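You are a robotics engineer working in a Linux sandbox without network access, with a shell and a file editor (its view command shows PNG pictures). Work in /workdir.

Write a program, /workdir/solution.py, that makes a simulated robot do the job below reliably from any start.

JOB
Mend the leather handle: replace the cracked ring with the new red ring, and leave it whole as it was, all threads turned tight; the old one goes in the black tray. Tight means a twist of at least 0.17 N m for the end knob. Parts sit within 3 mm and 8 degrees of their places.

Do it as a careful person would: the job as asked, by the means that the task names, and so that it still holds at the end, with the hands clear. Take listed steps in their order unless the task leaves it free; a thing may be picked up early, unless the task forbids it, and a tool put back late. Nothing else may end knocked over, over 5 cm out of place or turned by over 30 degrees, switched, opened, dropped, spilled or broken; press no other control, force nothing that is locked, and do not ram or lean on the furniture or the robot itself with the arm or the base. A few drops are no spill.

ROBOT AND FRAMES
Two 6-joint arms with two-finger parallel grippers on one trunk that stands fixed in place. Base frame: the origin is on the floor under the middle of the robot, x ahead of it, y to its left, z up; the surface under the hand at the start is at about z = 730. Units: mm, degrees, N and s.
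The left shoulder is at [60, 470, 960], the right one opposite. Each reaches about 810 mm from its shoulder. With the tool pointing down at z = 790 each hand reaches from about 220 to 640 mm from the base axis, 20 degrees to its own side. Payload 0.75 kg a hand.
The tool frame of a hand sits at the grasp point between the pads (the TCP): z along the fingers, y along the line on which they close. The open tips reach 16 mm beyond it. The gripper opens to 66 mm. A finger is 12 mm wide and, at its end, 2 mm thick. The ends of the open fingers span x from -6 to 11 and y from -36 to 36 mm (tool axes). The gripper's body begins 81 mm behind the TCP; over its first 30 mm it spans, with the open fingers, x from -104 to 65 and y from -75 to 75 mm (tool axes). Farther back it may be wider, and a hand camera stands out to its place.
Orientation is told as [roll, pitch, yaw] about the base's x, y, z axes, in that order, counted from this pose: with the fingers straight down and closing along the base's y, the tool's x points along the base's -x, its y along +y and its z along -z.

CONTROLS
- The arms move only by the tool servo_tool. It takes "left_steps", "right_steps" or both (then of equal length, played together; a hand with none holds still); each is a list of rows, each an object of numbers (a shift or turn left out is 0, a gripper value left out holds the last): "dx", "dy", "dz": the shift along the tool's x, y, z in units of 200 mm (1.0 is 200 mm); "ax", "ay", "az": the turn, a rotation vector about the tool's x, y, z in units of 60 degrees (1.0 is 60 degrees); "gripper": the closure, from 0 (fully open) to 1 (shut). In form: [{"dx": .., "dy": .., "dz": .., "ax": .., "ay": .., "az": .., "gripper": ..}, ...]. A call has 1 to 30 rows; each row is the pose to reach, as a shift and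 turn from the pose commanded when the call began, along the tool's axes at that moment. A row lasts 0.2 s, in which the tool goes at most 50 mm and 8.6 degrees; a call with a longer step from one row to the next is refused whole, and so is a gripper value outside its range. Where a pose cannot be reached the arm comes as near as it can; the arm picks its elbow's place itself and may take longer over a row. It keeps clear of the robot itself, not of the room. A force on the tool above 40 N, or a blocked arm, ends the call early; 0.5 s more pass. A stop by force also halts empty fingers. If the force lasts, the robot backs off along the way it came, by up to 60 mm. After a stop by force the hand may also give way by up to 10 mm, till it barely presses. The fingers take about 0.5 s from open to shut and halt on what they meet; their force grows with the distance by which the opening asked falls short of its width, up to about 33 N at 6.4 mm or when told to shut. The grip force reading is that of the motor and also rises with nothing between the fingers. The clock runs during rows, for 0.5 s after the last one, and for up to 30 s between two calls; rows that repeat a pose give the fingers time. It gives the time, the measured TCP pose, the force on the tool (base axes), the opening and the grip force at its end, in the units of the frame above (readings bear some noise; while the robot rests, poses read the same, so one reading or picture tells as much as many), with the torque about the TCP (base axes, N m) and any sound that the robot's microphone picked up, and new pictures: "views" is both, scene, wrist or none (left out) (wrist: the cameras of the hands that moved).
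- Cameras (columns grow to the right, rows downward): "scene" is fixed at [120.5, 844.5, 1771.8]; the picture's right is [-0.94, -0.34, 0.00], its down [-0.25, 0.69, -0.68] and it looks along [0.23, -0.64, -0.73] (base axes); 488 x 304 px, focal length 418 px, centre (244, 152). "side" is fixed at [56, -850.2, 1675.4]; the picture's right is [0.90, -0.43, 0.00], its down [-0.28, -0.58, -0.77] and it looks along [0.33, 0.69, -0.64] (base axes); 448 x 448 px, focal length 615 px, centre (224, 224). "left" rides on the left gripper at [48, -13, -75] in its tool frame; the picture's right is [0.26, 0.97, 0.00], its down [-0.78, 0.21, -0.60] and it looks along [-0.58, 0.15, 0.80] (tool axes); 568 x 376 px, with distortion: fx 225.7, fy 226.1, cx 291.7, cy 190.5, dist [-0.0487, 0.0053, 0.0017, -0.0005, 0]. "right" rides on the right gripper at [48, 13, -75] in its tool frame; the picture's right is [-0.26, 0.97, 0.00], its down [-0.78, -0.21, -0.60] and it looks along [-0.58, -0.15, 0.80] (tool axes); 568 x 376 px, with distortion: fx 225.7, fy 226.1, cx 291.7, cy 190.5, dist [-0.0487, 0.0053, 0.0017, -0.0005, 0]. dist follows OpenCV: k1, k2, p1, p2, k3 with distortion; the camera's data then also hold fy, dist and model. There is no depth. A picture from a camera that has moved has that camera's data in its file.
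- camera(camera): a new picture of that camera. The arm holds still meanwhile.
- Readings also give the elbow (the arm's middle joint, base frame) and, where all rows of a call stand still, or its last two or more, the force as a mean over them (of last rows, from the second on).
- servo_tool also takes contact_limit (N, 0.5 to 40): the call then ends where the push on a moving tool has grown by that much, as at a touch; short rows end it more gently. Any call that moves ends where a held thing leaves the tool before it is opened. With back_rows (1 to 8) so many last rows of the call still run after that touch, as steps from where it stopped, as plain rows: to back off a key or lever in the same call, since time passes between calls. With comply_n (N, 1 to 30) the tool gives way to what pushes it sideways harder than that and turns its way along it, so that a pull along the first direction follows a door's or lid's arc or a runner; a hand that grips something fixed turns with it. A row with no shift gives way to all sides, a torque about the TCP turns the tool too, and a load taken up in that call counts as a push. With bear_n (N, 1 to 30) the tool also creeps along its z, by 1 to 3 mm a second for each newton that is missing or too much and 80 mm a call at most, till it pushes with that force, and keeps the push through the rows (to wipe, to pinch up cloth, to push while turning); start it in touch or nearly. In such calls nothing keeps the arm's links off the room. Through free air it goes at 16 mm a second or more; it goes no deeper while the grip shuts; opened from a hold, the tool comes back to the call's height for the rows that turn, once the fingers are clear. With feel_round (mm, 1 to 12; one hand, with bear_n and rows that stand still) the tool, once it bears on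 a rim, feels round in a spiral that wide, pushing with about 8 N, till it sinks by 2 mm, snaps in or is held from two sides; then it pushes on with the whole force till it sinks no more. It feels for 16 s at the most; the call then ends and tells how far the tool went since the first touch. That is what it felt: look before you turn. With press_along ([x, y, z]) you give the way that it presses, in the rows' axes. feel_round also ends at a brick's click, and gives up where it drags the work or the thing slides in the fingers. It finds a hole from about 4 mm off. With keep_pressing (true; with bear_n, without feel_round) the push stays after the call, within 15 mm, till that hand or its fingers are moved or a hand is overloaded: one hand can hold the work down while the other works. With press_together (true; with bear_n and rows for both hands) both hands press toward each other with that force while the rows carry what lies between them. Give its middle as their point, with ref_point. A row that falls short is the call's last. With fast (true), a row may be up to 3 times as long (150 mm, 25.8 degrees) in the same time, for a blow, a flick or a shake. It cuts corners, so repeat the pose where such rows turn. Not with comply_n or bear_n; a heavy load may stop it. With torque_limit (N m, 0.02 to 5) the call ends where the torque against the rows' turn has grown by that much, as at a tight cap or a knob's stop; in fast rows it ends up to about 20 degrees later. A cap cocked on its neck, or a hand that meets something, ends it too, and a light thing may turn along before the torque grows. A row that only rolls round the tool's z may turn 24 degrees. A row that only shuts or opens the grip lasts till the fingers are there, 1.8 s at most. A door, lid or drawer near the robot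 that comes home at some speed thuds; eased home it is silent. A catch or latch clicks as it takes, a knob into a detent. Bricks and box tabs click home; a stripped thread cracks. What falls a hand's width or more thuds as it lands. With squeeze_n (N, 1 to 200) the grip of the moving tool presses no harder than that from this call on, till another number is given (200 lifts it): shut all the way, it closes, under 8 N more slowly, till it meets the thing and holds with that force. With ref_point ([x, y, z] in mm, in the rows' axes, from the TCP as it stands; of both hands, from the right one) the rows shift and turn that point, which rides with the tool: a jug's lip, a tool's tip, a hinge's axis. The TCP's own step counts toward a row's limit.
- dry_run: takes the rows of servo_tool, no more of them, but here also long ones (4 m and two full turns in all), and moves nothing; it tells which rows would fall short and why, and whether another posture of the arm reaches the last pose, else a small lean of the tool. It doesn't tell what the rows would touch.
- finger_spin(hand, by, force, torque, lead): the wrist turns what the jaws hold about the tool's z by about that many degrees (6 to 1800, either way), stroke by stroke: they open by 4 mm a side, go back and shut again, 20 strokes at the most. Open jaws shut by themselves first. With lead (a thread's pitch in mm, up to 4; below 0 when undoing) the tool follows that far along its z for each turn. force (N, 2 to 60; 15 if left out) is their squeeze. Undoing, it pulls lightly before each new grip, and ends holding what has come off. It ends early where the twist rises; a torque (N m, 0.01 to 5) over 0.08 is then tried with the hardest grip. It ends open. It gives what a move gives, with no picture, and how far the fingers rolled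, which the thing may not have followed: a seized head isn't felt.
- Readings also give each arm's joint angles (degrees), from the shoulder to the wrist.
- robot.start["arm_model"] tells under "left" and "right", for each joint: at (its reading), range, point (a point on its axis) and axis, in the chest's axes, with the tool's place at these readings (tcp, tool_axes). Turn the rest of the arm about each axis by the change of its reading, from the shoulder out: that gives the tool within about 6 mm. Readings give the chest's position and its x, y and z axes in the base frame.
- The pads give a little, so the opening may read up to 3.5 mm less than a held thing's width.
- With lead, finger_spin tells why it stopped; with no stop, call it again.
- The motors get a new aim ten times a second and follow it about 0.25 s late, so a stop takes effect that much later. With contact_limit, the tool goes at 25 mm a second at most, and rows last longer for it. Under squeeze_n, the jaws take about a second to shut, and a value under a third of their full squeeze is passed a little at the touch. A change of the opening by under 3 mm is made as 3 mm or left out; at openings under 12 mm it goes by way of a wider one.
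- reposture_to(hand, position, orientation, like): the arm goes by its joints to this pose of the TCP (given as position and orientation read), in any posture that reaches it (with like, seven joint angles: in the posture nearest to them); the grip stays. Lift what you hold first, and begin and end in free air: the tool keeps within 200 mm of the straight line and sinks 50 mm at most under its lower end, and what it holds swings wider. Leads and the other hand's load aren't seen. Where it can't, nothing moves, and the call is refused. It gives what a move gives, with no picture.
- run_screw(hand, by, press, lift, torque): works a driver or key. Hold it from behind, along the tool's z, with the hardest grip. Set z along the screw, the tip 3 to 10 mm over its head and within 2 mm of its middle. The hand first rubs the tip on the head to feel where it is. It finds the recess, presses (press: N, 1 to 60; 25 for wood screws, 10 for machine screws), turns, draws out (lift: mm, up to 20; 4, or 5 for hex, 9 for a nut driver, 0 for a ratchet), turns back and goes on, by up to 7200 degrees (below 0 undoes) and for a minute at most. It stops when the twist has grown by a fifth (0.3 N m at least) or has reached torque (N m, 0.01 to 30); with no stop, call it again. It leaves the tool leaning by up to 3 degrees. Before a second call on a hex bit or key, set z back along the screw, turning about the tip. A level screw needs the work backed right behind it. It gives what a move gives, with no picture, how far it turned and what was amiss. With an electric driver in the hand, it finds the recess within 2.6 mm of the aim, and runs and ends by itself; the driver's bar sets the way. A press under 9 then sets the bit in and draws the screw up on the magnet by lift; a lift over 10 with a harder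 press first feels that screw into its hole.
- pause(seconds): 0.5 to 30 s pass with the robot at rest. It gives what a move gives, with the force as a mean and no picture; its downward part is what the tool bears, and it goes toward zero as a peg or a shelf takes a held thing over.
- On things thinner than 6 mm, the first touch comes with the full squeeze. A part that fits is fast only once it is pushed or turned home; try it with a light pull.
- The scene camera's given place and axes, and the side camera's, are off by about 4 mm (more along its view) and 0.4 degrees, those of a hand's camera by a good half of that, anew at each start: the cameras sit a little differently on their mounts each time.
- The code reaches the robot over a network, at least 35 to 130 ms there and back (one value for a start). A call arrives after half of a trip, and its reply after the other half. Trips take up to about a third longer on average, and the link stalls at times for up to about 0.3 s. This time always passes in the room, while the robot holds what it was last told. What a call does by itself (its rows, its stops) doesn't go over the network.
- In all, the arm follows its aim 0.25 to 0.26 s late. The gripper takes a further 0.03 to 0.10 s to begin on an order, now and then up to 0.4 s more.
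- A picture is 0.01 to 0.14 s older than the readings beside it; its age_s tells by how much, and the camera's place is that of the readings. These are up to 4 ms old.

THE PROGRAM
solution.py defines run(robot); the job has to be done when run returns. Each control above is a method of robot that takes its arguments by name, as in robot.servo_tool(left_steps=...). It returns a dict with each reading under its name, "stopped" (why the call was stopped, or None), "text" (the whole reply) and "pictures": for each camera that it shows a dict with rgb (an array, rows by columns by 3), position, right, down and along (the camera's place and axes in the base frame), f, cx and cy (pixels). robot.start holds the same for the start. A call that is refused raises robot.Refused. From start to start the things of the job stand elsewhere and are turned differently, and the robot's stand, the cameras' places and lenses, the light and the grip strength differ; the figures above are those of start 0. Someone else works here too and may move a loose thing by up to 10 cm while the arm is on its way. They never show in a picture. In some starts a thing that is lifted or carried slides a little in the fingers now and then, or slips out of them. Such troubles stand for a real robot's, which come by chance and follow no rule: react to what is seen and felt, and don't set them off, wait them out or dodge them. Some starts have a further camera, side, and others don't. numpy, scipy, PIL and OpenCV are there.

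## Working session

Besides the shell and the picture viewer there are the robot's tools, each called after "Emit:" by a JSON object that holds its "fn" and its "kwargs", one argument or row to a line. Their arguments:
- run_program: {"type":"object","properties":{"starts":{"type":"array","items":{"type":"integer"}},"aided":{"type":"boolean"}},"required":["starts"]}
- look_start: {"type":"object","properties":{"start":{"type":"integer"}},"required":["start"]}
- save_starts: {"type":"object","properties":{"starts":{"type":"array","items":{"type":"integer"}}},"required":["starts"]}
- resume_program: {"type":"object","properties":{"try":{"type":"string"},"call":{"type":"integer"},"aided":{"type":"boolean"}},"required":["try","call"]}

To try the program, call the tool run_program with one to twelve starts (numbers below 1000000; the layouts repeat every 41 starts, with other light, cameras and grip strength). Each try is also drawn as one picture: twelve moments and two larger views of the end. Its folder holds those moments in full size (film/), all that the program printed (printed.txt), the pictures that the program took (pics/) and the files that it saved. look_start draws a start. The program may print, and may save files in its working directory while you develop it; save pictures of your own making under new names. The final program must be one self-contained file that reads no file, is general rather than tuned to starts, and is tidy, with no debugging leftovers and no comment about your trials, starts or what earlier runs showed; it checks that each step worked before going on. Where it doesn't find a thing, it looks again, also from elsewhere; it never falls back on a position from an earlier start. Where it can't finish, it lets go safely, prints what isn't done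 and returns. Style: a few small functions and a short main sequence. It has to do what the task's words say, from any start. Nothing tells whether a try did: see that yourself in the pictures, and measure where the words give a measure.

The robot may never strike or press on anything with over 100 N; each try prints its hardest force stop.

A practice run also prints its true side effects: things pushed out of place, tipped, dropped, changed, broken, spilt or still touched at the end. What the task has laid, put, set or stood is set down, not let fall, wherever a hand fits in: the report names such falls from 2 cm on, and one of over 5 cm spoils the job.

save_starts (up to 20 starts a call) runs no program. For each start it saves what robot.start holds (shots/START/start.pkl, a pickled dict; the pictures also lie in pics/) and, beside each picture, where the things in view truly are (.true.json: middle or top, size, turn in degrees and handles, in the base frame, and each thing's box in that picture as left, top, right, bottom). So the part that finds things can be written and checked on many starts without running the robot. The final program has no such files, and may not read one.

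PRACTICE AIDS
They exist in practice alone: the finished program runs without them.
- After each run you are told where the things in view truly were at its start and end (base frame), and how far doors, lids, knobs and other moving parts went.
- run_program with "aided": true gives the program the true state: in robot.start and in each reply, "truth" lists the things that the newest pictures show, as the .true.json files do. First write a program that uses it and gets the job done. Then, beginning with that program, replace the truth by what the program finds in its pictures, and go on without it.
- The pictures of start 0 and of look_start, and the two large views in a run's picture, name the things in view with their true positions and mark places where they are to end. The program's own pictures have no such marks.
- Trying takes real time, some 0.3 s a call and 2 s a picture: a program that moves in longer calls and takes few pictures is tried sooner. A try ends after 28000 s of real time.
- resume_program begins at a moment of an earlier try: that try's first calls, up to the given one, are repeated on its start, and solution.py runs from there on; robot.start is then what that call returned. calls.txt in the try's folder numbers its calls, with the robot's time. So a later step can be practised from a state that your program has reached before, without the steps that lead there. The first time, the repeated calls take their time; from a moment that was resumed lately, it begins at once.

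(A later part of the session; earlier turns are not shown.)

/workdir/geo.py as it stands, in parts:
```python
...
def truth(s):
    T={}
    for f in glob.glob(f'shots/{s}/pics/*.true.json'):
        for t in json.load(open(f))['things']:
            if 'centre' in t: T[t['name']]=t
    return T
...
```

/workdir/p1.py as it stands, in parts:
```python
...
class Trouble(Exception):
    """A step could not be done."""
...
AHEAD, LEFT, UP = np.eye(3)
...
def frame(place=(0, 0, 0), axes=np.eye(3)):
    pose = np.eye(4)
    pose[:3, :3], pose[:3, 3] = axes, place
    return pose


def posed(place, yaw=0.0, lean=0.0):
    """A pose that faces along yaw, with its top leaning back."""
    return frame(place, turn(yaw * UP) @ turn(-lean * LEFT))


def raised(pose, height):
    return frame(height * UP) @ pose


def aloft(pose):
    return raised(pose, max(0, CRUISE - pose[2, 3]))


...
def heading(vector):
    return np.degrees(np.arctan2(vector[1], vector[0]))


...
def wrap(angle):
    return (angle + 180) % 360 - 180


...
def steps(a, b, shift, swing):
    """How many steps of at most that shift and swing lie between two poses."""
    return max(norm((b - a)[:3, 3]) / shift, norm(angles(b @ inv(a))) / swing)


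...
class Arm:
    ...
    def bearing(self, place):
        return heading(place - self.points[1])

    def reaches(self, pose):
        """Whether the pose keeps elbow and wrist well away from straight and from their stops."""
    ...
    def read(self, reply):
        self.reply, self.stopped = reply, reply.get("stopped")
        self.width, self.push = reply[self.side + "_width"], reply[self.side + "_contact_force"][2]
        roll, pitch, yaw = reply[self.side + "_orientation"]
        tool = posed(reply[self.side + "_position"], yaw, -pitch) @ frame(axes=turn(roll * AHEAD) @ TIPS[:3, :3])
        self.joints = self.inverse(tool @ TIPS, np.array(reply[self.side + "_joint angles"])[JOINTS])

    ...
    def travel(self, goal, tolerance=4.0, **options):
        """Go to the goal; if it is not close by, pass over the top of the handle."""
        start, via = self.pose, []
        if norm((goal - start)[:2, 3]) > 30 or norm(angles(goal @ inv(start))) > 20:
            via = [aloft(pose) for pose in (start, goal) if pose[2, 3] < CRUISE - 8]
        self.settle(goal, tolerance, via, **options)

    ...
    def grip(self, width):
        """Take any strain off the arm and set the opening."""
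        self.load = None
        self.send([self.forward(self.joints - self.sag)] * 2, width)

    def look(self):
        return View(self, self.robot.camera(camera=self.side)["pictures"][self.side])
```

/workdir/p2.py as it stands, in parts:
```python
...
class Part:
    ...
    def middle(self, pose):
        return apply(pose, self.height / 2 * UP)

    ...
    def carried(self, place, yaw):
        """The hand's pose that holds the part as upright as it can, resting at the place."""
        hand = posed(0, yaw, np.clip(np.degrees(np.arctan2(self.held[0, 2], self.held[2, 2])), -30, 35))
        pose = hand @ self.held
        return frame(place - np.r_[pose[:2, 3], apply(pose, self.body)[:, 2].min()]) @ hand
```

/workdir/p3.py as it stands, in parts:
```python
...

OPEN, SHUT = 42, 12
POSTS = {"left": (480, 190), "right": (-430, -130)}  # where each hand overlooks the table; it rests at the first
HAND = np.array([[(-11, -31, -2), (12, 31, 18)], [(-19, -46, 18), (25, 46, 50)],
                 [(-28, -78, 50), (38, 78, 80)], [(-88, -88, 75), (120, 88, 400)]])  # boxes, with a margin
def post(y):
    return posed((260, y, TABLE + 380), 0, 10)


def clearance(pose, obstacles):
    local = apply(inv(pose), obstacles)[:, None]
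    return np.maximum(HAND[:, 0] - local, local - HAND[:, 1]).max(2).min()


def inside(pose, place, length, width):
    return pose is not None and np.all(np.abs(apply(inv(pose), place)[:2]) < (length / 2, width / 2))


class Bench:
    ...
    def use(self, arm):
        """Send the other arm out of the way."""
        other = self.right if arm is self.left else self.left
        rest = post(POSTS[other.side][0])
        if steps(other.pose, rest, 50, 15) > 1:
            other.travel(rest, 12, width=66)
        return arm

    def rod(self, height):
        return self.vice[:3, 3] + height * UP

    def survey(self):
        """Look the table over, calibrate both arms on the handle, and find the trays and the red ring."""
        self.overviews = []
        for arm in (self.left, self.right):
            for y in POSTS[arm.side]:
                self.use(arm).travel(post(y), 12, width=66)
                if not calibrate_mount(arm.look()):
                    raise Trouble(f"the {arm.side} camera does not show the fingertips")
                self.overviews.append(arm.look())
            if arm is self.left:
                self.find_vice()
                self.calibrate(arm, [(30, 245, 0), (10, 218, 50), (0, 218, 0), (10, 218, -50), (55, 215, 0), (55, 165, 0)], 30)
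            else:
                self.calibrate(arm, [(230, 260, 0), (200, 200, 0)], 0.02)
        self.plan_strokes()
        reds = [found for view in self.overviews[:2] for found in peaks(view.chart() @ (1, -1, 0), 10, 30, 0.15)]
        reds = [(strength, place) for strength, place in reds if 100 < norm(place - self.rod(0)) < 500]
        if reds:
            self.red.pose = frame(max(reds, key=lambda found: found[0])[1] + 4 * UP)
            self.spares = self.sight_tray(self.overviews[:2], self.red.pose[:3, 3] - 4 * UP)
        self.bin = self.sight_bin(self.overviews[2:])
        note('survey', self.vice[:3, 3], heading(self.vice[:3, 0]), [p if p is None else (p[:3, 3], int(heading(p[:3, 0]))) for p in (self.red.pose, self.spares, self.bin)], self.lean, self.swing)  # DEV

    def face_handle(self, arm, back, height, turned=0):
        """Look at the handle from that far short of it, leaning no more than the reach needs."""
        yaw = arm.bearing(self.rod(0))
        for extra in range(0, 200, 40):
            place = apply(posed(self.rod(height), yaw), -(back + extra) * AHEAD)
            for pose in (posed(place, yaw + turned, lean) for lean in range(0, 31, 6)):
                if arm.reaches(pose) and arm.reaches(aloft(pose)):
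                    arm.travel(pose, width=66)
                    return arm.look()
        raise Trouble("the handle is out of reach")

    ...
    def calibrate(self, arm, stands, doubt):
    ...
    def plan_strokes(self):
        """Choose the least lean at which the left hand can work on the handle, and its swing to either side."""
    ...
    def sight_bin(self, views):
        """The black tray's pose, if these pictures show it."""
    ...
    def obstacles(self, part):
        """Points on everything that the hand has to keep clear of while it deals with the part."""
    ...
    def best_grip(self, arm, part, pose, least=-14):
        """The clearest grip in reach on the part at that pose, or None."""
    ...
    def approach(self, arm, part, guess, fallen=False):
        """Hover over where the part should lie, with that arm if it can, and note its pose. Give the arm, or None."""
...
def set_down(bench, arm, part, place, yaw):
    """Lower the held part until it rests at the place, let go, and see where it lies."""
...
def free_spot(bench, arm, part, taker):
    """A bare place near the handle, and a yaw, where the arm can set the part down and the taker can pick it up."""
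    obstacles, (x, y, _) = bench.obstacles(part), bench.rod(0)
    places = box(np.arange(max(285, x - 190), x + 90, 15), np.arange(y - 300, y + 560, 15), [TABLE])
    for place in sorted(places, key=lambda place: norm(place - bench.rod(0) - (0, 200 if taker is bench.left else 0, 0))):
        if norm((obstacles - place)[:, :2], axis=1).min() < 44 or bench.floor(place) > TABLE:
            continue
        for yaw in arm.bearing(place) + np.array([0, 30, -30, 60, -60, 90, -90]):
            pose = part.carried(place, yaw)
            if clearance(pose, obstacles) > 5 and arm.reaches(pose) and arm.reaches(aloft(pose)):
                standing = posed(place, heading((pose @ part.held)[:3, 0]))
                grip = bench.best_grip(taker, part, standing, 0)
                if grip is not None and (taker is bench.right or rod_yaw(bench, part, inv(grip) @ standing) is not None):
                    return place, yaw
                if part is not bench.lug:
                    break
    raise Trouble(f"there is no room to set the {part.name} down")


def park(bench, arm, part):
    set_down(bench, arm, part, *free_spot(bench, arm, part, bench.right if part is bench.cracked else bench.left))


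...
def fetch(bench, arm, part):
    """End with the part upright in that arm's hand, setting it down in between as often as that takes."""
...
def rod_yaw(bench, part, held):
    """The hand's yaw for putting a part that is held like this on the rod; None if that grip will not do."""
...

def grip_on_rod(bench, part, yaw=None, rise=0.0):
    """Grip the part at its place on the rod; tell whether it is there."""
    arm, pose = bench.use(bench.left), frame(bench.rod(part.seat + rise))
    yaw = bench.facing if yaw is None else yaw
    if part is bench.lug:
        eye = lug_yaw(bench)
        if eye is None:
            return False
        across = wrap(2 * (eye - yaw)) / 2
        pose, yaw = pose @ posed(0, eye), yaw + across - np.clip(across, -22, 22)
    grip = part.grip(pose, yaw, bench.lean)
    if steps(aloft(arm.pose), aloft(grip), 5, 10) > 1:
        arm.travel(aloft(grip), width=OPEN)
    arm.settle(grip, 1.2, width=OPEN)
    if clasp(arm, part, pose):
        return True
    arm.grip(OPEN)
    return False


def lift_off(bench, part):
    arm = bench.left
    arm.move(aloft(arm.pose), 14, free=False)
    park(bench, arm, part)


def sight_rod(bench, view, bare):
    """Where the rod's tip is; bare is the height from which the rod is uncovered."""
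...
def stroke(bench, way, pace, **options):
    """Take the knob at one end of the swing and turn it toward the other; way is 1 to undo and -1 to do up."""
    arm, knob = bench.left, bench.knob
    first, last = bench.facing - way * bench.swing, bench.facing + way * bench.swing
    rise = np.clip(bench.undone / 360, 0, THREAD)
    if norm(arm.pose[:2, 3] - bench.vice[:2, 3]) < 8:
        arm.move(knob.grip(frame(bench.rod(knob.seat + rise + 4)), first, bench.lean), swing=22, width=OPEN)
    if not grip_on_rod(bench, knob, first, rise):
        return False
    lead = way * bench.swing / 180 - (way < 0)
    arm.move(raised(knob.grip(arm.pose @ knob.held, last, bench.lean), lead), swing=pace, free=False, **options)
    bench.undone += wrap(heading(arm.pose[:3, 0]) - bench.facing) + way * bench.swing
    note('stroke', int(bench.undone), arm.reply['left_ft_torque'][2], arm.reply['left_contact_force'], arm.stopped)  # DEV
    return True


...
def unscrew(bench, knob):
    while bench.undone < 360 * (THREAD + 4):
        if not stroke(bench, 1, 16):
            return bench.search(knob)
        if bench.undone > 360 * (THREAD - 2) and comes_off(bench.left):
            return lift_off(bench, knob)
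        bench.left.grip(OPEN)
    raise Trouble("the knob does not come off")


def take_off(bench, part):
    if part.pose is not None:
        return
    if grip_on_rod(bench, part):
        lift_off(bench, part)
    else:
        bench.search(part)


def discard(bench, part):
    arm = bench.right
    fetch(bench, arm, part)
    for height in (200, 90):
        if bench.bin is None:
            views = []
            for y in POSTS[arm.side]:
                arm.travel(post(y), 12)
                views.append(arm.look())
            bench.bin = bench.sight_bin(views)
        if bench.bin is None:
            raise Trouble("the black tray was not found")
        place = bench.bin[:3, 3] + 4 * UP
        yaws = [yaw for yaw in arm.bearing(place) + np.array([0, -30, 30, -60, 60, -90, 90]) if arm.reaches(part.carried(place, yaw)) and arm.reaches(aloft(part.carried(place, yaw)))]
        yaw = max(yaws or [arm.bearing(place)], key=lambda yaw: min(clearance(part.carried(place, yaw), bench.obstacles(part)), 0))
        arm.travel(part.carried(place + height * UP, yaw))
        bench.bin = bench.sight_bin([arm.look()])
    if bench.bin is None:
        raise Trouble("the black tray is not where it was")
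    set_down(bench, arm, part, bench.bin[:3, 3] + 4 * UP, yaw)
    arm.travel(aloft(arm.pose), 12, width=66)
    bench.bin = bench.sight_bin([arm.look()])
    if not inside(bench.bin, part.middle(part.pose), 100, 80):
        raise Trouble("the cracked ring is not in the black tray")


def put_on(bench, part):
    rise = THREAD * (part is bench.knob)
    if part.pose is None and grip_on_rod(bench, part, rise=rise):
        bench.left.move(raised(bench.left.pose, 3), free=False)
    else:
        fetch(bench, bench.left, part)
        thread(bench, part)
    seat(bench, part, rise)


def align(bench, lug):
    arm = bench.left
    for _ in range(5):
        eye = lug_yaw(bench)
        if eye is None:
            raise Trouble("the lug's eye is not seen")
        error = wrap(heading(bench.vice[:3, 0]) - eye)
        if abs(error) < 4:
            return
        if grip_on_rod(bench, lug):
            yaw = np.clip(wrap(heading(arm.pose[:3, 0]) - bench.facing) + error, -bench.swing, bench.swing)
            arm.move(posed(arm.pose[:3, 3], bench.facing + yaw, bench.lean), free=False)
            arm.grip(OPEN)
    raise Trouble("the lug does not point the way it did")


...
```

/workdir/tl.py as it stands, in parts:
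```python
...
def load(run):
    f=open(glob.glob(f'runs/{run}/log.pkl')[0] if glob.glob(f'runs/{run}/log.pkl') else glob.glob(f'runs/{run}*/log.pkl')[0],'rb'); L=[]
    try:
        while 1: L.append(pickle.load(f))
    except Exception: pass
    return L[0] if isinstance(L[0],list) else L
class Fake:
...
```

```bash
cd /workdir && cat > t5.py <<'EOF'
import tl,time,pickle,traceback
from tl import *
tl.note=lambda *a:None
for s in range(int(sys.argv[1]),int(sys.argv[2])):
    L=[pickle.load(open(f'shots/{s}/start.pkl','rb'))]; T=truth(s)
    b=Bench(Fake(L)); t0=time.process_time(); out=[]
    P=lambda n,z=730:posed([*T[n]['centre'][:2],z],T[n]['yaw'])
    b.vice=posed([*T['cracked ring']['centre'][:2],730],T['handle vice']['yaw'])
    b.spares=P('spares tray') if 'spares tray' in T else None; b.bin=P('black tray') if 'black tray' in T else None; b.red.pose=P('red ring',734) if 'red ring' in T else None
    try:
        b.plan_strokes(); out+=[b.rod(0)[:2],b.lean,b.swing]
        for p in [b.knob,*b.stack,b.cracked]:
            pose=frame(b.rod(p.seat)); yaw=b.facing
            if p is b.lug:
                eye=heading(b.vice[:3,0]); across=wrap(2*(eye-yaw))/2
                pose,yaw=pose@posed(0,eye),yaw+across-np.clip(across,-22,22)
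            g=p.grip(pose,yaw,b.lean)
            if not(b.left.reaches(g) and b.left.reaches(aloft(g))): out+=['UNREACH',p.name]
            p.held=inv(g)@pose; t=time.process_time()
            place,yaw=free_spot(b,b.left,p,b.right if p is b.cracked else b.left)
            p.pose=p.carried(place,yaw)@p.held
            out+=[p.name[:3],(place-b.rod(0))[:2].astype(int),int(wrap(yaw-b.left.bearing(place))),f'{time.process_time()-t:.1f}s' if time.process_time()-t>.5 else '']
        b.cracked.pose=None
        for p in [b.red,*b.stack[::-1],b.knob]:
            if p.pose is None: continue
            g=b.best_grip(b.left,p,p.pose)
            if g is None: out+=['NOGRIP',p.name]; continue
            if clearance(g,b.obstacles(p))<0: out+=['tight',p.name,int(clearance(g,b.obstacles(p)))]
            if rod_yaw(b,p,inv(g)@p.pose) is None: out+=['NOYAW',p.name]
            p.pose=None
    except Trouble as e: out.append(e)
    print(s,*out,round(time.process_time()-t0,1))
EOF
python3 t5.py 0 40
```

```text
0 [485.  67.] 25 50 kno [ 20 180] -30  lug [-40 150] -30  fer [ 65 225] 30  bro [ 20 120] 30  upp [ 80 165] 30  gre [ 50 285] 30  low [-100  150] 30  cra [-100    0] 60  0.6
1 [373.  63.] 0 110 kno [  2 180] 0  lug [ 62 195] -60  fer [-58 165] 30  bro [-13 120] 30  upp [ 62 300] 90  gre [-73 105] 60  low [ 47 360] 0  there is no room to set the cracked ring down 5.1
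2 [504. 116.] 20 62 kno [  5 165] 30  lug [ 50 210] 30  fer [-55 165] 30  bro [ 65 150] 0  upp [ 65 270] 0  gre [-115  180] 60  low [-70 105] -30  cra [-115    0] 30  0.7
3 [399. 218.] 0 110 kno [  6 195] 0  lug [  6 255] 0  fer [-39 150] 30  bro [ 66 195] -90  upp [ 21 135] 0  gre [ 66 285] 60  low [-99 150] 30  cra [ -39 -120] 30  0.7
4 [427. 228.] 0 110 kno [  8 165] 0  lug [ 38 225] 0  fer [-52 150] 0  bro [ 38 285] 60  upp [-112  150] 0  gre [-97  90] 60  low [ 23 345] 0  cra [ -37 -120] 30  1.0
5 [431.  18.] 25 50 kno [  4 195] -30  lug [ 64 195] 30  fer [-41 150] 30  bro [ 19 135] -60  upp [ 64 255] 30  gre [-101  165] -30  low [ 79 120] 30  cra [-116    0] -30  0.6
6 [387. 224.] 0 110 kno [ 18 180] 0  lug [ 33 240] 0  fer [-42 150] 0  bro [ 18 120] 30  upp [ 18 300] 0  gre [ 78 315] 60  low [  3 360] 0  cra [ -42 -120] 30  0.7
7 [442. 122.] 0 110 kno [  8 180] 0  lug [ 23 240] 0  fer [-52 165] 0  bro [ -7 120] 30  upp [ 23 300] 0  gre [-67 105] 60  low [-112  150] 0  cra [-97 -60] 0  0.8
8 [455. 115.] 8 90 kno [ -5 195] 0  lug [ 55 195] -60  fer [ 10 255] 0  bro [-65 195] 0  upp [ -5 135] 30  gre [-65 135] 0  low [ 70 270] 90  cra [-110    0] -30  0.6
9 [383. 122.] 0 110 kno [ -8 180] 0  lug [ 52 195] -60  fer [-68 180] 30  bro [ 22 120] 30  upp [ 67 255] 90  gre [-38 120] 30  low [ 67 315] 60  cra [ -68 -105] 30  0.6
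10 [384.   9.] 20 62 kno [  6 180] -30  lug [-54 165] -30  fer [ 66 195] 0  bro [  6 120] -30  upp [ 66 135] 30  gre [ 81 270] 30  low [ 66 330] 30  there is no room to set the cracked ring down 6.2
11 [477.  78.] 20 62 kno [ 35 195] 0  lug [  5 135] 0  fer [ 35 255] 0  bro [-55 135] 30  upp [ 80 150] 30  gre [ 35 315] 0  low [-115  150] 30  cra [-100  -45] 90  0.6
12 [490.  78.] 25 50 kno [  5 195] -30  lug [-55 195] 30  fer [ 50 240] 30  bro [  5 135] 30  upp [ 65 180] 30  gre [-55 135] 30  low [-70 255] 60  cra [-100    0] 60  0.6
13 [359. 105.] 0 110 kno [  1 165] 0  lug [ 61 180] -60  fer [-44 120] 60  bro [ 76 360] 30  upp [  1 390] 0  gre [-59 390] 0  low [ 61 420] 0  there is no room to set the cracked ring down 3.1
14 [480.  76.] 20 62 kno [  5 165] 0  lug [ 50 210] 30  fer [-55 165] -30  bro [ 65 150] 0  upp [ 50 270] 0  gre [-55 105] -30  low [-115  165] 30  cra [-100   30] 30  0.6
15 [441.  79.] 14 70 kno [  9 180] 0  lug [ 39 240] 0  fer [-51 165] 30  bro [ 69 165] 30  upp [ -6 120] 30  gre [-111  180] 30  low [ 54 300] 0  cra [-111    0] -30  0.6
16 [490. 126.] 14 70 kno [-25 165] 30  lug [ 35 150] 0  fer [-85 180] 30  bro [-70 120] 0  upp [-115  240] 60  gre [-100  300] 60  low [-130  135] 30  cra [-115  -15] -30  0.7
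17 [532. 174.] 14 70 kno [  5 195] 30  lug [-55 195] 0  fer [ 50 240] 0  bro [  5 135] 30  upp [ 65 180] 0  gre [-85 240] 0  low [-70 135] 0  cra [ -55 -120] 0 0.8s 1.3
18 [425. 112.] 0 110 kno [ -5 195] 0  lug [ 55 195] -60  fer [ -5 135] 90  bro [-65 180] 0  upp [ 55 255] 90  gre [-65 120] 30  low [ 40 315] 0  cra [-110  -15] -30  0.6
19 [519. 221.] 8 90 kno [  5 180] 0  lug [ 35 240] 0  fer [-55 150] 0  bro [ 50 135] 90  upp [-115  180] 0  gre [ 65 300] 60  low [-100  105] 0  cra [-100 -120] 0 1.8s 2.3
20 [400. 120.] 0 110 kno [ 20 195] 0  lug [-25 150] 0  fer [ 20 255] -30  bro [ 65 150] -60  upp [-85 150] 30  gre [ 65 300] 90  low [-85  90] 60  cra [ -70 -105] 0  0.6
21 [370.   8.] 14 70 kno [  5 180] 30  lug [-55 195] -30  fer [ 65 195] 30  bro [-10 120] 30  upp [ 50 135] 30  gre [ 80 255] 30  low [-70 120] -30  there is no room to set the cracked ring down 5.3
22 [409. 105.] 0 110 kno [ -4 180] 0  lug [ 56 195] -60  fer [-64 195] 0  bro [ -4 120] 30  upp [-64 135] 30  gre [-109  240] 30  low [-94  75] 90  cra [-109  -15] -30  0.7
23 [385. 220.] 0 110 kno [  5 195] 0  lug [  5 255] 0  fer [-40 150] 30  bro [ 65 195] -90  upp [ 20 135] 0  gre [ 65 285] 60  low [ 20 330] 0  cra [  35 -120] -30  0.6
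24 [390. 161.] 0 110 kno [  0 150] 0  lug [ 60 165] -60  fer [-60 150] 30  bro [ 75 345] 30  upp [  0 375] 0  gre [-75 360] 0  low [ 60 405] 0  cra [ -30 -120] 30  0.7
25 [447. 112.] 8 90 kno [ 18 180] 0  lug [ 33 240] 0  fer [-42 165] 30  bro [  3 120] 30  upp [ 63 135] -60  gre [-102  165] 0  low [ 48 300] 0  cra [-117  -15] -30  0.8
26 [481. 226.] 0 110 kno [ 20 195] 0  lug [ 20 255] 0  fer [  5 135] 0  bro [ 65 150] -90  upp [-55 135] 0  gre [ 20 315] 0  low [-115  150] 0  cra [ -70 -120] 0 1.3s 1.8
27 [412. 165.] 0 110 kno [ -7 195] 0  lug [ 38 240] 90  fer [ 53 180] -90  bro [ -7 135] 0  upp [-67 180] 0  gre [  8 300] 0  low [-67 120] 30  cra [-82 -75] 0  0.6
28 [359. 105.] 0 110 kno [  1 180] 0  lug [-59 195] 30  fer [ 61 195] -60  bro [  1 120] 30  upp [-29 390] 0  gre [ 76 405] 0  low [ 16 435] 0  there is no room to set the cracked ring down 2.8
29 [375. 178.] 0 110 kno [  0 165] 0  lug [ 60 195] -90  fer [-60 150] 30  bro [ 60 255] 90  upp [ 45 315] 60  gre [  0 375] 0  low [-60 375] 0  cra [ -30 -120] 30  0.6
30 [405. 168.] 0 110 kno [  0 195] 0  lug [  0 255] 0  fer [-60 195] 0  bro [  0 135] 0  upp [-60 255] 0  gre [-60 135] 30  low [ 60 285] 90  cra [-90 -75] 0  0.7
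31 [364. 120.] 0 110 kno [ 11 195] 0  lug [-34 150] 30  fer [ 41 255] -60  bro [ 56 150] -60  upp [ 56 315] 60  gre [ -4 360] 0  low [ 56 375] 30  cra [ -64 -135] 60  0.6
32 [491. 166.] 8 90 kno [  5 195] 0  lug [ 20 255] 0  fer [-40 150] 0  bro [ 20 135] 0  upp [-100  165] 0  gre [  5 315] 0  low [ 65 300] 60  cra [-100  -60] -30  0.8
33 [520. 210.] 8 90 kno [  5 195] 0  lug [-55 195] 0  fer [ 50 240] 0  bro [  5 135] 30  upp [-40 255] 0  gre [-55 135] 0  low [-100  240] 0  cra [ -85 -120] 0 1.7s 2.2
34 [412. 125.] 0 110 kno [ -7 195] 0  lug [ 53 195] -60  fer [ -7 135] 90  bro [-67 195] 0  upp [ 53 255] 90  gre [-67 135] 30  low [-82 255] 0  cra [-97 -60] 0  0.7
35 [386. 221.] 0 110 kno [  4 195] 0  lug [-56 195] 0  fer [ 49 240] 90  bro [  4 135] 30  upp [ 64 180] -90  gre [-56 255] 0  low [-71 135] 30  cra [ -41 -120] 30  0.6
36 [435. 120.] 0 110 kno [  0 195] 0  lug [-60 195] 0  fer [ 45 240] 90  bro [ 60 180] -60  upp [  0 135] 30  gre [-45 255] 30  low [-75 135] 0  cra [-105  -60] 0  0.9
37 [402.  70.] 8 90 kno [ 18 195] 0  lug [  3 255] 30  fer [-27 150] 30  bro [ 33 135] 60  upp [-87 150] -30  gre [ 48 300] 0  low [-12 330] 0  there is no room to set the cracked ring down 6.9
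38 [397. 120.] 0 110 kno [ -7 150] 0  lug [ 53 165] -60  fer [-67 150] 0  bro [ 83 330] 60  upp [ -7 375] 0  gre [-97 360] 0  low [ 53 390] 0  cra [-82 -90] 0  0.8
39 [448. 123.] 8 90 kno [  2 165] 0  lug [ 62 165] -60  fer [-58 150] 30  bro [ 62 285] 0  upp [-118  195] 0  gre [-118  135] 30  low [-133  255] -60  cra [-103  -45] -30  0.7
```

```bash
cd /workdir && python3 - <<'EOF'
s=open('p3.py').read()
s=s.replace("grip = part.grip(pose, yaw, bench.lean)\n    if steps(aloft(arm.pose)","grip = part.grip(pose, yaw, 25 if part is bench.cracked else bench.lean)  # leaning, the hand carries it farther\n    if steps(aloft(arm.pose)")
open('p3.py','w').write(s)
s=open('t5.py').read()
s=s.replace("g=p.grip(pose,yaw,b.lean)","g=p.grip(pose,yaw,25 if p is b.cracked else b.lean)")
open('t5.py','w').write(s)
EOF
python3 t5.py 0 40 | sed 's/kno.*low/../'
```

```text
0 [485.  67.] 25 50 .. [-100  150] 30  cra [-100    0] 60  0.6
1 [373.  63.] 0 110 .. [ 47 360] 0  there is no room to set the cracked ring down 5.7
2 [504. 116.] 20 62 .. [-70 105] -30  cra [-100  -15] 60  0.6
3 [399. 218.] 0 110 .. [-99 150] 30  cra [   6 -135] 30  0.9
4 [427. 228.] 0 110 .. [ 23 345] 0  cra [ -37 -120] 90  0.8
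5 [431.  18.] 25 50 .. [ 79 120] 30  cra [-116    0] -30  0.7
6 [387. 224.] 0 110 .. [  3 360] 0  cra [   3 -135] 30  0.8
7 [442. 122.] 0 110 .. [-112  150] 0  cra [-112  -30] -30  0.8
8 [455. 115.] 8 90 .. [ 70 270] 90  cra [-110    0] -30  0.7
9 [383. 122.] 0 110 .. [ 67 315] 60  cra [   7 -135] 60  0.8
10 [384.   9.] 20 62 .. [ 66 330] 30  there is no room to set the cracked ring down 6.4
11 [477.  78.] 20 62 .. [-115  150] 30  cra [-100    0] 60  0.6
12 [490.  78.] 25 50 .. [-70 255] 60  cra [-100    0] 60  0.6
13 [359. 105.] 0 110 .. [ 61 420] 0  cra [   1 -135] 60  0.6
14 [480.  76.] 20 62 .. [-115  165] 30  cra [-100    0] 60  0.6
15 [441.  79.] 14 70 .. [ 54 300] 0  cra [-111    0] -30  0.6
16 [490. 126.] 14 70 .. [-130  135] 30  cra [-100  -15] 60  0.6
17 [532. 174.] 14 70 .. [-70 135] 0  cra [ -55 -120] 30 0.9s 1.4
18 [425. 112.] 0 110 .. [ 40 315] 0  cra [-110  -15] -30  0.7
19 [519. 221.] 8 90 .. [-100  105] 0  cra [-100 -120] 0 2.4s 2.9
20 [400. 120.] 0 110 .. [-85  90] 60  cra [ -40 -120] 30  0.7
21 [370.   8.] 14 70 .. [-70 120] -30  there is no room to set the cracked ring down 5.8
22 [409. 105.] 0 110 .. [-94  75] 90  cra [-109  -15] -30  0.7
23 [385. 220.] 0 110 .. [ 20 330] 0  cra [  35 -120] 60  0.6
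24 [390. 161.] 0 110 .. [ 60 405] 0  cra [  45 -120] 60  0.8
25 [447. 112.] 8 90 .. [ 48 300] 0  cra [-117  -15] -30  0.8
26 [481. 226.] 0 110 .. [-115  150] 0  cra [ -70 -120] 30 1.8s 2.3
27 [412. 165.] 0 110 .. [-67 120] 30  cra [ -37 -120] 90  0.8
28 [359. 105.] 0 110 .. [ 16 435] 0  cra [   1 -135] 60  0.8
29 [375. 178.] 0 110 .. [-60 375] 0  cra [  45 -120] 60  0.7
30 [405. 168.] 0 110 .. [ 60 285] 90  cra [ -45 -120] 90  0.8
31 [364. 120.] 0 110 .. [ 56 375] 30  cra [  -4 -135] 60  0.7
32 [491. 166.] 8 90 .. [ 65 300] 60  cra [-100  -60] -30  1.0
33 [520. 210.] 8 90 .. [-100  240] 0  cra [ -85 -120] 0 2.2s 2.7
34 [412. 125.] 0 110 .. [-82 255] 0  cra [-112  -30] -30  0.7
35 [386. 221.] 0 110 .. [-71 135] 30  cra [   4 -135] 30  0.8
36 [435. 120.] 0 110 .. [-75 135] 0  cra [-120  -30] -30  0.9
37 [402.  70.] 8 90 .. [-12 330] 0  cra [ -27 -135] 30  0.8
38 [397. 120.] 0 110 .. [ 53 390] 0  cra [  -7 -135] 30  0.9
39 [448. 123.] 8 90 .. [-133  255] -60  cra [-118  -30] -30  0.9
```

View /workdir/start0/pics/000_scene.png

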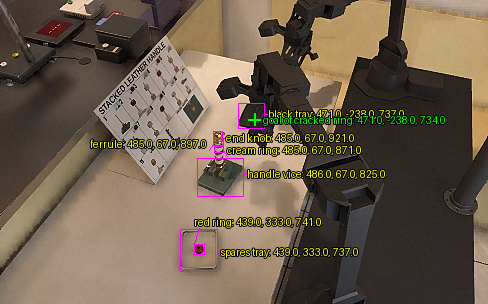

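```bash
cd /workdir && python3 - <<'EOF'
s=open('p3.py').read()
def rep(a,b):
    global s
    assert s.count(a)==1,a
    s=s.replace(a,b)
rep("self.calibrate(arm, [(230, 260, 0), (200, 200, 0)], 0.02)","self.calibrate(arm, [(110, 260, 0), (30, 225, 0), (70, 170, 0)], 0.02)")
rep("for extra in range(0, 200, 40):","for extra in range(0, 300, 30):")
rep('''def park(bench, arm, part):
    set_down(bench, arm, part, *free_spot(bench, arm, part, bench.right if part is bench.cracked else bench.left))
''','''def bin_spot(bench, arm, part):
    """Carry the part over the black tray; give the middle of its floor, and a yaw for setting the part down."""
    for height in (200, 90):
        if bench.bin is None:
            views = []
            for y in POSTS[arm.side]:
                arm.travel(post(y), 12)
                views.append(arm.look())
            bench.bin = bench.sight_bin(views)
        if bench.bin is None:
            break
        place, obstacles = bench.bin[:3, 3] + 4 * UP, bench.obstacles(part)
        poses = [part.carried(place, yaw) for yaw in arm.bearing(place) + TURNS]
        pose = max(poses, key=lambda pose: (arm.reaches(pose) and arm.reaches(aloft(pose)), min(clearance(pose, obstacles), 0)))
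        arm.travel(raised(pose, height))
        bench.bin = bench.sight_bin([arm.look()])
    if bench.bin is None:
        raise Trouble("the black tray was not found")
    return bench.bin[:3, 3] + 4 * UP, heading(pose[:3, 0])


def park(bench, arm, part):
    """Put the held part aside; the cracked ring goes into the black tray, or else within the right hand's reach."""
    taker = bench.right if part is bench.cracked else bench.left
    spot = bin_spot(bench, arm, part) if arm is taker is bench.right else free_spot(bench, arm, part, taker)
    set_down(bench, arm, part, *spot)
''')
rep("arm.bearing(place) + np.array([0, 30, -30, 60, -60, 90, -90]):","arm.bearing(place) + TURNS:")
rep("OPEN, SHUT = 42, 12\n","OPEN, SHUT = 42, 12\nTURNS = np.array([0, 30, -30, 60, -60, 90, -90])\n")
a=s.index("def discard("); b=s.index("def put_on(")
s=s[:a]+'''def discard(bench, part):
    for _ in range(3):
        if bench.bin is not None and bench.approach(bench.right, part, part.pose) is bench.right:
            bench.right.travel(raised(bench.right.pose, 70), 12, width=66)
            bench.bin = bench.sight_bin([bench.right.look()]) if inside(bench.bin, part.middle(part.pose), 100, 80) else bench.bin
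            if inside(bench.bin, part.middle(part.pose), 100, 80):
                return
        fetch(bench, bench.right, part)
        park(bench, bench.right, part)
    raise Trouble("the cracked ring is not in the black tray")


'''+s[b:]
a=s.index("def discard("); b=s.index("def put_on(")
s=s[:a]+'''def discard(bench, part):
    arm = bench.right
    if part.pose is None or not inside(bench.bin, part.middle(part.pose), 100, 80):
        fetch(bench, arm, part)
        park(bench, arm, part)
    bench.use(arm).travel(raised(arm.pose, 70), 12, width=66)
    bench.bin = bench.sight_bin([arm.look()])
    if not inside(bench.bin, part.middle(part.pose), 100, 80):
        raise Trouble("the cracked ring is not in the black tray")


'''+s[b:]
rep('''def grip_on_rod(bench, part, yaw=None, rise=0.0):
    """Grip the part at its place on the rod; tell whether it is there."""
    arm, pose = bench.use(bench.left), frame(bench.rod(part.seat + rise))
    yaw = bench.facing if yaw is None else yaw
''','''def grip_on_rod(bench, arm, part, turned=0.0, rise=0.0):
    """Grip the part at its place on the rod; tell whether it is there."""
    pose, yaw = frame(bench.rod(part.seat + rise)), bench.use(arm).bearing(bench.rod(0)) + turned
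''')
rep("grip = part.grip(pose, yaw, 25 if part is bench.cracked else bench.lean)  # leaning, the hand carries it farther","grip = part.grip(pose, yaw, STRETCH if part is bench.cracked else bench.lean)")
rep("OPEN, SHUT = 42, 12\n","OPEN, SHUT = 42, 12\nSTRETCH = 25  # the lean of a hand that has far to reach\n")
rep('''def lift_off(bench, part):
    arm = bench.left
''','''def lift_off(bench, arm, part):
''')
rep("if not grip_on_rod(bench, knob, first, rise):","if not grip_on_rod(bench, arm, knob, -way * bench.swing, rise):")
rep("return lift_off(bench, knob)","return lift_off(bench, bench.left, knob)")
rep('''    if grip_on_rod(bench, part):
        lift_off(bench, part)
''','''    arm = bench.left
    if part is bench.cracked and bench.right.reaches(posed(bench.rod(224), bench.right.bearing(bench.rod(0)), STRETCH)):
        arm = bench.right
    if grip_on_rod(bench, arm, part):
        lift_off(bench, arm, part)
''')
rep("grip_on_rod(bench, part, rise=rise)","grip_on_rod(bench, bench.left, part, rise=rise)")
rep("if grip_on_rod(bench, lug):","if grip_on_rod(bench, arm, lug):")
open('p3.py','w').write(s)
s=open('t5.py').read()
rep("            if p is b.lug:","            if p is b.cracked and b.right.reaches(posed(b.rod(224), b.right.bearing(b.rod(0)), STRETCH)): out+=['RIGHT']; continue\n            if p is b.lug:")
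open('t5.py','w').write(s)
EOF
python3 t5.py 0 40 | sed 's/kno.*low/../' | grep -v cra.*\\[; python3 -m pyflakes --version; cat p1.py p2.py p3.py dev.py > solution.py; python3 -c "import solution"
```

```text
1 [373.  63.] 0 110 .. [ 47 360] 0  RIGHT 0.6
5 [431.  18.] 25 50 .. [ 79 120] 30  RIGHT 0.6
10 [384.   9.] 20 62 .. [ 66 330] 30  RIGHT 0.6
21 [370.   8.] 14 70 .. [-70 120] -30  RIGHT 0.5
python3.13: No module named pyflakes
```

Emit:
{"fn": "run_program", "kwargs": {
  "starts": [7,0,1,4],
  "aided": true
}}

```text
start 7: the program ran to its end; ended at 631 s after 280 calls; force stops 0; side effects: hr cracked was dropped, not set down; picture: runs/012_start7/film.png
truly, at the start (base frame, mm): handle vice middle [443.0, 122.0, 825.0], turned -85.0 degrees; brown ring middle [442.0, 122.0, 801.0], turned -85.0 degrees; cream ring middle [442.0, 122.0, 815.0], turned -85.0 degrees; red ring middle [370.0, 391.0, 741.0], turned -86.0 degrees; cream ring middle [442.0, 122.0, 843.0], turned -85.0 degrees; green ring middle [442.0, 122.0, 857.0], turned -85.0 degrees; cream ring middle [442.0, 122.0, 871.0], turned -85.0 degrees; brown ring middle [442.0, 122.0, 885.0], turned -85.0 degrees; ferrule middle [442.0, 122.0, 897.0], turned -85.0 degrees; strap lug middle [443.0, 112.0, 906.0], turned -85.0 degrees; end knob middle [442.0, 122.0, 921.0], turned -85.0 degrees; cracked ring middle [442.0, 122.0, 829.0], turned -85.0 degrees; black tray top [374.0, -199.0, 734.0], turned -90.0 degrees; spares tray middle [370.0, 391.0, 737.0], turned -86.0 degrees; black tray middle [374.0, -199.0, 737.0], turned -90.0 degrees; leaflet middle [717.0, 128.0, 863.0], turned -83.0 degrees
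truly, at the end (base frame, mm): handle vice middle [442.0, 122.0, 825.0], turned -86.0 degrees; brown ring middle [441.0, 122.0, 801.0], turned -86.0 degrees; cream ring middle [442.0, 123.0, 815.0], turned -86.0 degrees; red ring middle [370.0, 391.0, 741.0], turned -86.0 degrees; cream ring middle [503.0, 463.0, 737.0], turned -14.0 degrees; green ring middle [352.0, 257.0, 737.0], turned -78.0 degrees; cream ring middle [471.0, 420.0, 737.0], turned -49.0 degrees; brown ring middle [457.0, 243.0, 737.0], turned 18.0 degrees; ferrule middle [472.0, 360.0, 735.0], turned -117.0 degrees; strap lug middle [400.0, 276.0, 734.0], turned -77.0 degrees; end knob middle [460.0, 301.0, 741.0], turned -165.0 degrees; cracked ring middle [362.0, -203.0, 741.0], turned 112.0 degrees; black tray top [374.0, -199.0, 734.0], turned -90.0 degrees; spares tray middle [370.0, 391.0, 737.0], turned -86.0 degrees
[209] trouble discard ['cracked ring'] the black tray was not found
[223] trouble discard ['cracked ring'] the black tray was not found
[237] trouble discard ['cracked ring'] the black tray was not found
[251] trouble discard ['cracked ring'] the black tray was not found
[265] trouble discard ['cracked ring'] the black tray was not found
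[279] trouble discard ['cracked ring'] the black tray was not found
Stopped, as the black tray was not found. Not done: 10

start 0: the program ran to its end; ended at 614 s after 327 calls; force stops 0; side effects: hr cracked was dropped, not set down; picture: runs/012_start0/film.png
truly, at the start (base frame, mm): handle vice middle [486.0, 67.0, 825.0], turned -98.0 degrees; brown ring middle [485.0, 67.0, 801.0], turned -98.0 degrees; cream ring middle [485.0, 67.0, 815.0], turned -98.0 degrees; red ring middle [439.0, 333.0, 741.0], turned -68.0 degrees; cream ring middle [485.0, 67.0, 843.0], turned -98.0 degrees; green ring middle [485.0, 67.0, 857.0], turned -98.0 degrees; cream ring middle [485.0, 67.0, 871.0], turned -98.0 degrees; brown ring middle [485.0, 67.0, 885.0], turned -98.0 degrees; ferrule middle [485.0, 67.0, 897.0], turned -98.0 degrees; strap lug middle [483.0, 57.0, 906.0], turned -98.0 degrees; end knob middle [485.0, 67.0, 921.0], turned -98.0 degrees; cracked ring middle [485.0, 67.0, 829.0], turned -98.0 degrees; black tray top [471.0, -238.0, 734.0], turned -87.0 degrees; black tray middle [471.0, -238.0, 737.0], turned -87.0 degrees; spares tray middle [439.0, 333.0, 737.0], turned -68.0 degrees
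truly, at the end (base frame, mm): handle vice middle [485.0, 67.0, 825.0], turned -98.0 degrees; brown ring middle [484.0, 67.0, 801.0], turned -98.0 degrees; cream ring middle [484.0, 67.0, 815.0], turned -98.0 degrees; red ring middle [439.0, 333.0, 741.0], turned -68.0 degrees; cream ring middle [523.0, 379.0, 737.0], turned -36.0 degrees; green ring middle [373.0, 223.0, 737.0], turned -63.0 degrees; cream ring middle [554.0, 198.0, 737.0], turned -53.0 degrees; brown ring middle [538.0, 317.0, 737.0], turned -43.0 degrees; ferrule middle [431.0, 213.0, 735.0], turned -120.0 degrees; strap lug middle [564.0, 256.0, 734.0], turned -12.0 degrees; end knob middle [494.0, 232.0, 741.0], turned -29.0 degrees; cracked ring middle [483.0, -214.0, 746.0], turned -66.0 degrees; black tray top [471.0, -238.0, 734.0], turned -87.0 degrees
[316] trouble discard ['cracked ring'] the right arm cannot reach [ 652. -169.  952.]
[318] trouble discard ['cracked ring'] the right arm cannot reach [ 653. -170.  952.]
[320] trouble discard ['cracked ring'] the right arm cannot reach [ 658. -169.  952.]
[322] trouble discard ['cracked ring'] the right arm cannot reach [ 658. -169.  952.]
[324] trouble discard ['cracked ring'] the right arm cannot reach [ 658. -170.  953.]
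[326] trouble discard ['cracked ring'] the right arm cannot reach [ 659. -170.  947.]
Stopped, as the right arm cannot reach [ 659. -170.  947.]. Not done: 10

start 1: the program ran to its end; ended at 1574 s after 756 calls; force stops 0; side effects: none; picture: runs/012_start1/film.png
truly, at the start (base frame, mm): handle vice middle [374.0, 62.0, 825.0], turned -96.0 degrees; brown ring middle [373.0, 63.0, 801.0], turned -96.0 degrees; cream ring middle [373.0, 63.0, 815.0], turned -96.0 degrees; red ring middle [342.0, 347.0, 741.0], turned -77.0 degrees; cream ring middle [373.0, 63.0, 843.0], turned -96.0 degrees; green ring middle [373.0, 63.0, 857.0], turned -96.0 degrees; cream ring middle [373.0, 63.0, 871.0], turned -96.0 degrees; brown ring middle [373.0, 63.0, 885.0], turned -96.0 degrees; ferrule middle [373.0, 63.0, 897.0], turned -96.0 degrees; strap lug middle [372.0, 52.0, 906.0], turned -96.0 degrees; end knob middle [373.0, 63.0, 921.0], turned -96.0 degrees; cracked ring middle [373.0, 63.0, 829.0], turned -96.0 degrees; black tray top [419.0, -240.0, 734.0], turned -101.0 degrees; spares tray middle [342.0, 347.0, 737.0], turned -77.0 degrees; black tray middle [419.0, -240.0, 737.0], turned -101.0 degrees
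truly, at the end (base frame, mm): handle vice middle [374.0, 62.0, 825.0], turned -96.0 degrees; brown ring middle [373.0, 62.0, 801.0], turned -96.0 degrees; cream ring middle [373.0, 62.0, 815.0], turned -96.0 degrees; red ring middle [372.0, 62.0, 829.0], turned -105.0 degrees; cream ring middle [372.0, 63.0, 843.0], turned -54.0 degrees; green ring middle [373.0, 62.0, 857.0], turned -94.0 degrees; cream ring middle [372.0, 62.0, 871.0], turned 56.0 degrees; brown ring middle [372.0, 62.0, 885.0], turned -169.0 degrees; ferrule middle [372.0, 62.0, 897.0], turned -169.0 degrees; strap lug middle [371.0, 52.0, 906.0], turned -97.0 degrees; end knob middle [373.0, 62.0, 921.0], turned 141.0 degrees; cracked ring middle [422.0, -242.0, 741.0], turned -122.0 degrees; black tray top [419.0, -240.0, 734.0], turned -101.0 degrees; spares tray middle [342.0, 347.0, 737.0], turned -77.0 degrees
[136] trouble take_off ['brown ring'] a part slipped out of the fingers
[204] trouble take_off ['cracked ring'] the black tray was not found
[213] trouble take_off ['cracked ring'] a part slipped out of the fingers
[342] trouble put_on ['upper cream ring'] the upper cream ring sticks above its place
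[366] trouble put_on ['upper cream ring'] the upper cream ring sticks above its place
[423] trouble put_on ['brown ring'] the brown ring sticks above its place
[449] trouble put_on ['brown ring'] the brown ring sticks above its place
[476] trouble put_on ['brown ring'] the brown ring sticks above its place
[503] trouble put_on ['brown ring'] the brown ring sticks above its place
[549] trouble put_on ['ferrule'] the ferrule sticks above its place
[552] trouble put_on ['ferrule'] a part slipped out of the fingers
[632] trouble screw_on ['knob'] a part slipped out of the fingers

start 4: the program ran to its end; ended at 769 s after 336 calls; force stops 0; side effects: none; picture: runs/012_start4/film.png
truly, at the start (base frame, mm): handle vice middle [428.0, 228.0, 825.0], turned -84.0 degrees; brown ring middle [427.0, 228.0, 801.0], turned -84.0 degrees; cream ring middle [427.0, 228.0, 815.0], turned -84.0 degrees; red ring middle [365.0, 487.0, 741.0], turned -82.0 degrees; cream ring middle [427.0, 228.0, 843.0], turned -84.0 degrees; green ring middle [427.0, 228.0, 857.0], turned -84.0 degrees; cream ring middle [427.0, 228.0, 871.0], turned -84.0 degrees; brown ring middle [427.0, 228.0, 885.0], turned -84.0 degrees; ferrule middle [427.0, 228.0, 897.0], turned -84.0 degrees; strap lug middle [428.0, 218.0, 906.0], turned -84.0 degrees; end knob middle [427.0, 228.0, 921.0], turned -84.0 degrees; cracked ring middle [427.0, 228.0, 829.0], turned -84.0 degrees; black tray top [431.0, -85.0, 734.0], turned -91.0 degrees; black tray middle [431.0, -85.0, 737.0], turned -91.0 degrees; spares tray middle [365.0, 487.0, 737.0], turned -82.0 degrees
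truly, at the end (base frame, mm): handle vice middle [427.0, 227.0, 825.0], turned -85.0 degrees; brown ring middle [426.0, 227.0, 801.0], turned -85.0 degrees; cream ring middle [426.0, 227.0, 815.0], turned -85.0 degrees; red ring middle [365.0, 487.0, 741.0], turned -82.0 degrees; cream ring middle [301.0, 377.0, 737.0], turned -38.0 degrees; green ring middle [450.0, 539.0, 737.0], turned -39.0 degrees; cream ring middle [359.0, 363.0, 737.0], turned -42.0 degrees; brown ring middle [481.0, 363.0, 737.0], turned -155.0 degrees; ferrule middle [465.0, 481.0, 735.0], turned -49.0 degrees; strap lug middle [422.0, 365.0, 734.0], turned -91.0 degrees; end knob middle [471.0, 421.0, 741.0], turned 152.0 degrees; cracked ring middle [395.0, 107.0, 737.0], turned 12.0 degrees; black tray top [431.0, -85.0, 734.0], turned -91.0 degrees; spares tray middle [365.0, 487.0, 737.0], turned -82.0 degrees
[9] trouble survey [] the handle in its vice was not found
[201] trouble discard ['cracked ring'] the cracked ring cannot be taken where it lies
[225] trouble discard ['cracked ring'] the cracked ring cannot be taken where it lies
[252] trouble discard ['cracked ring'] the cracked ring cannot be taken where it lies
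[278] trouble discard ['cracked ring'] the cracked ring cannot be taken where it lies
[304] trouble discard ['cracked ring'] the cracked ring cannot be taken where it lies
[333] trouble discard ['cracked ring'] the cracked ring cannot be taken where it lies
Stopped, as the cracked ring cannot be taken where it lies. Not done: 10
```

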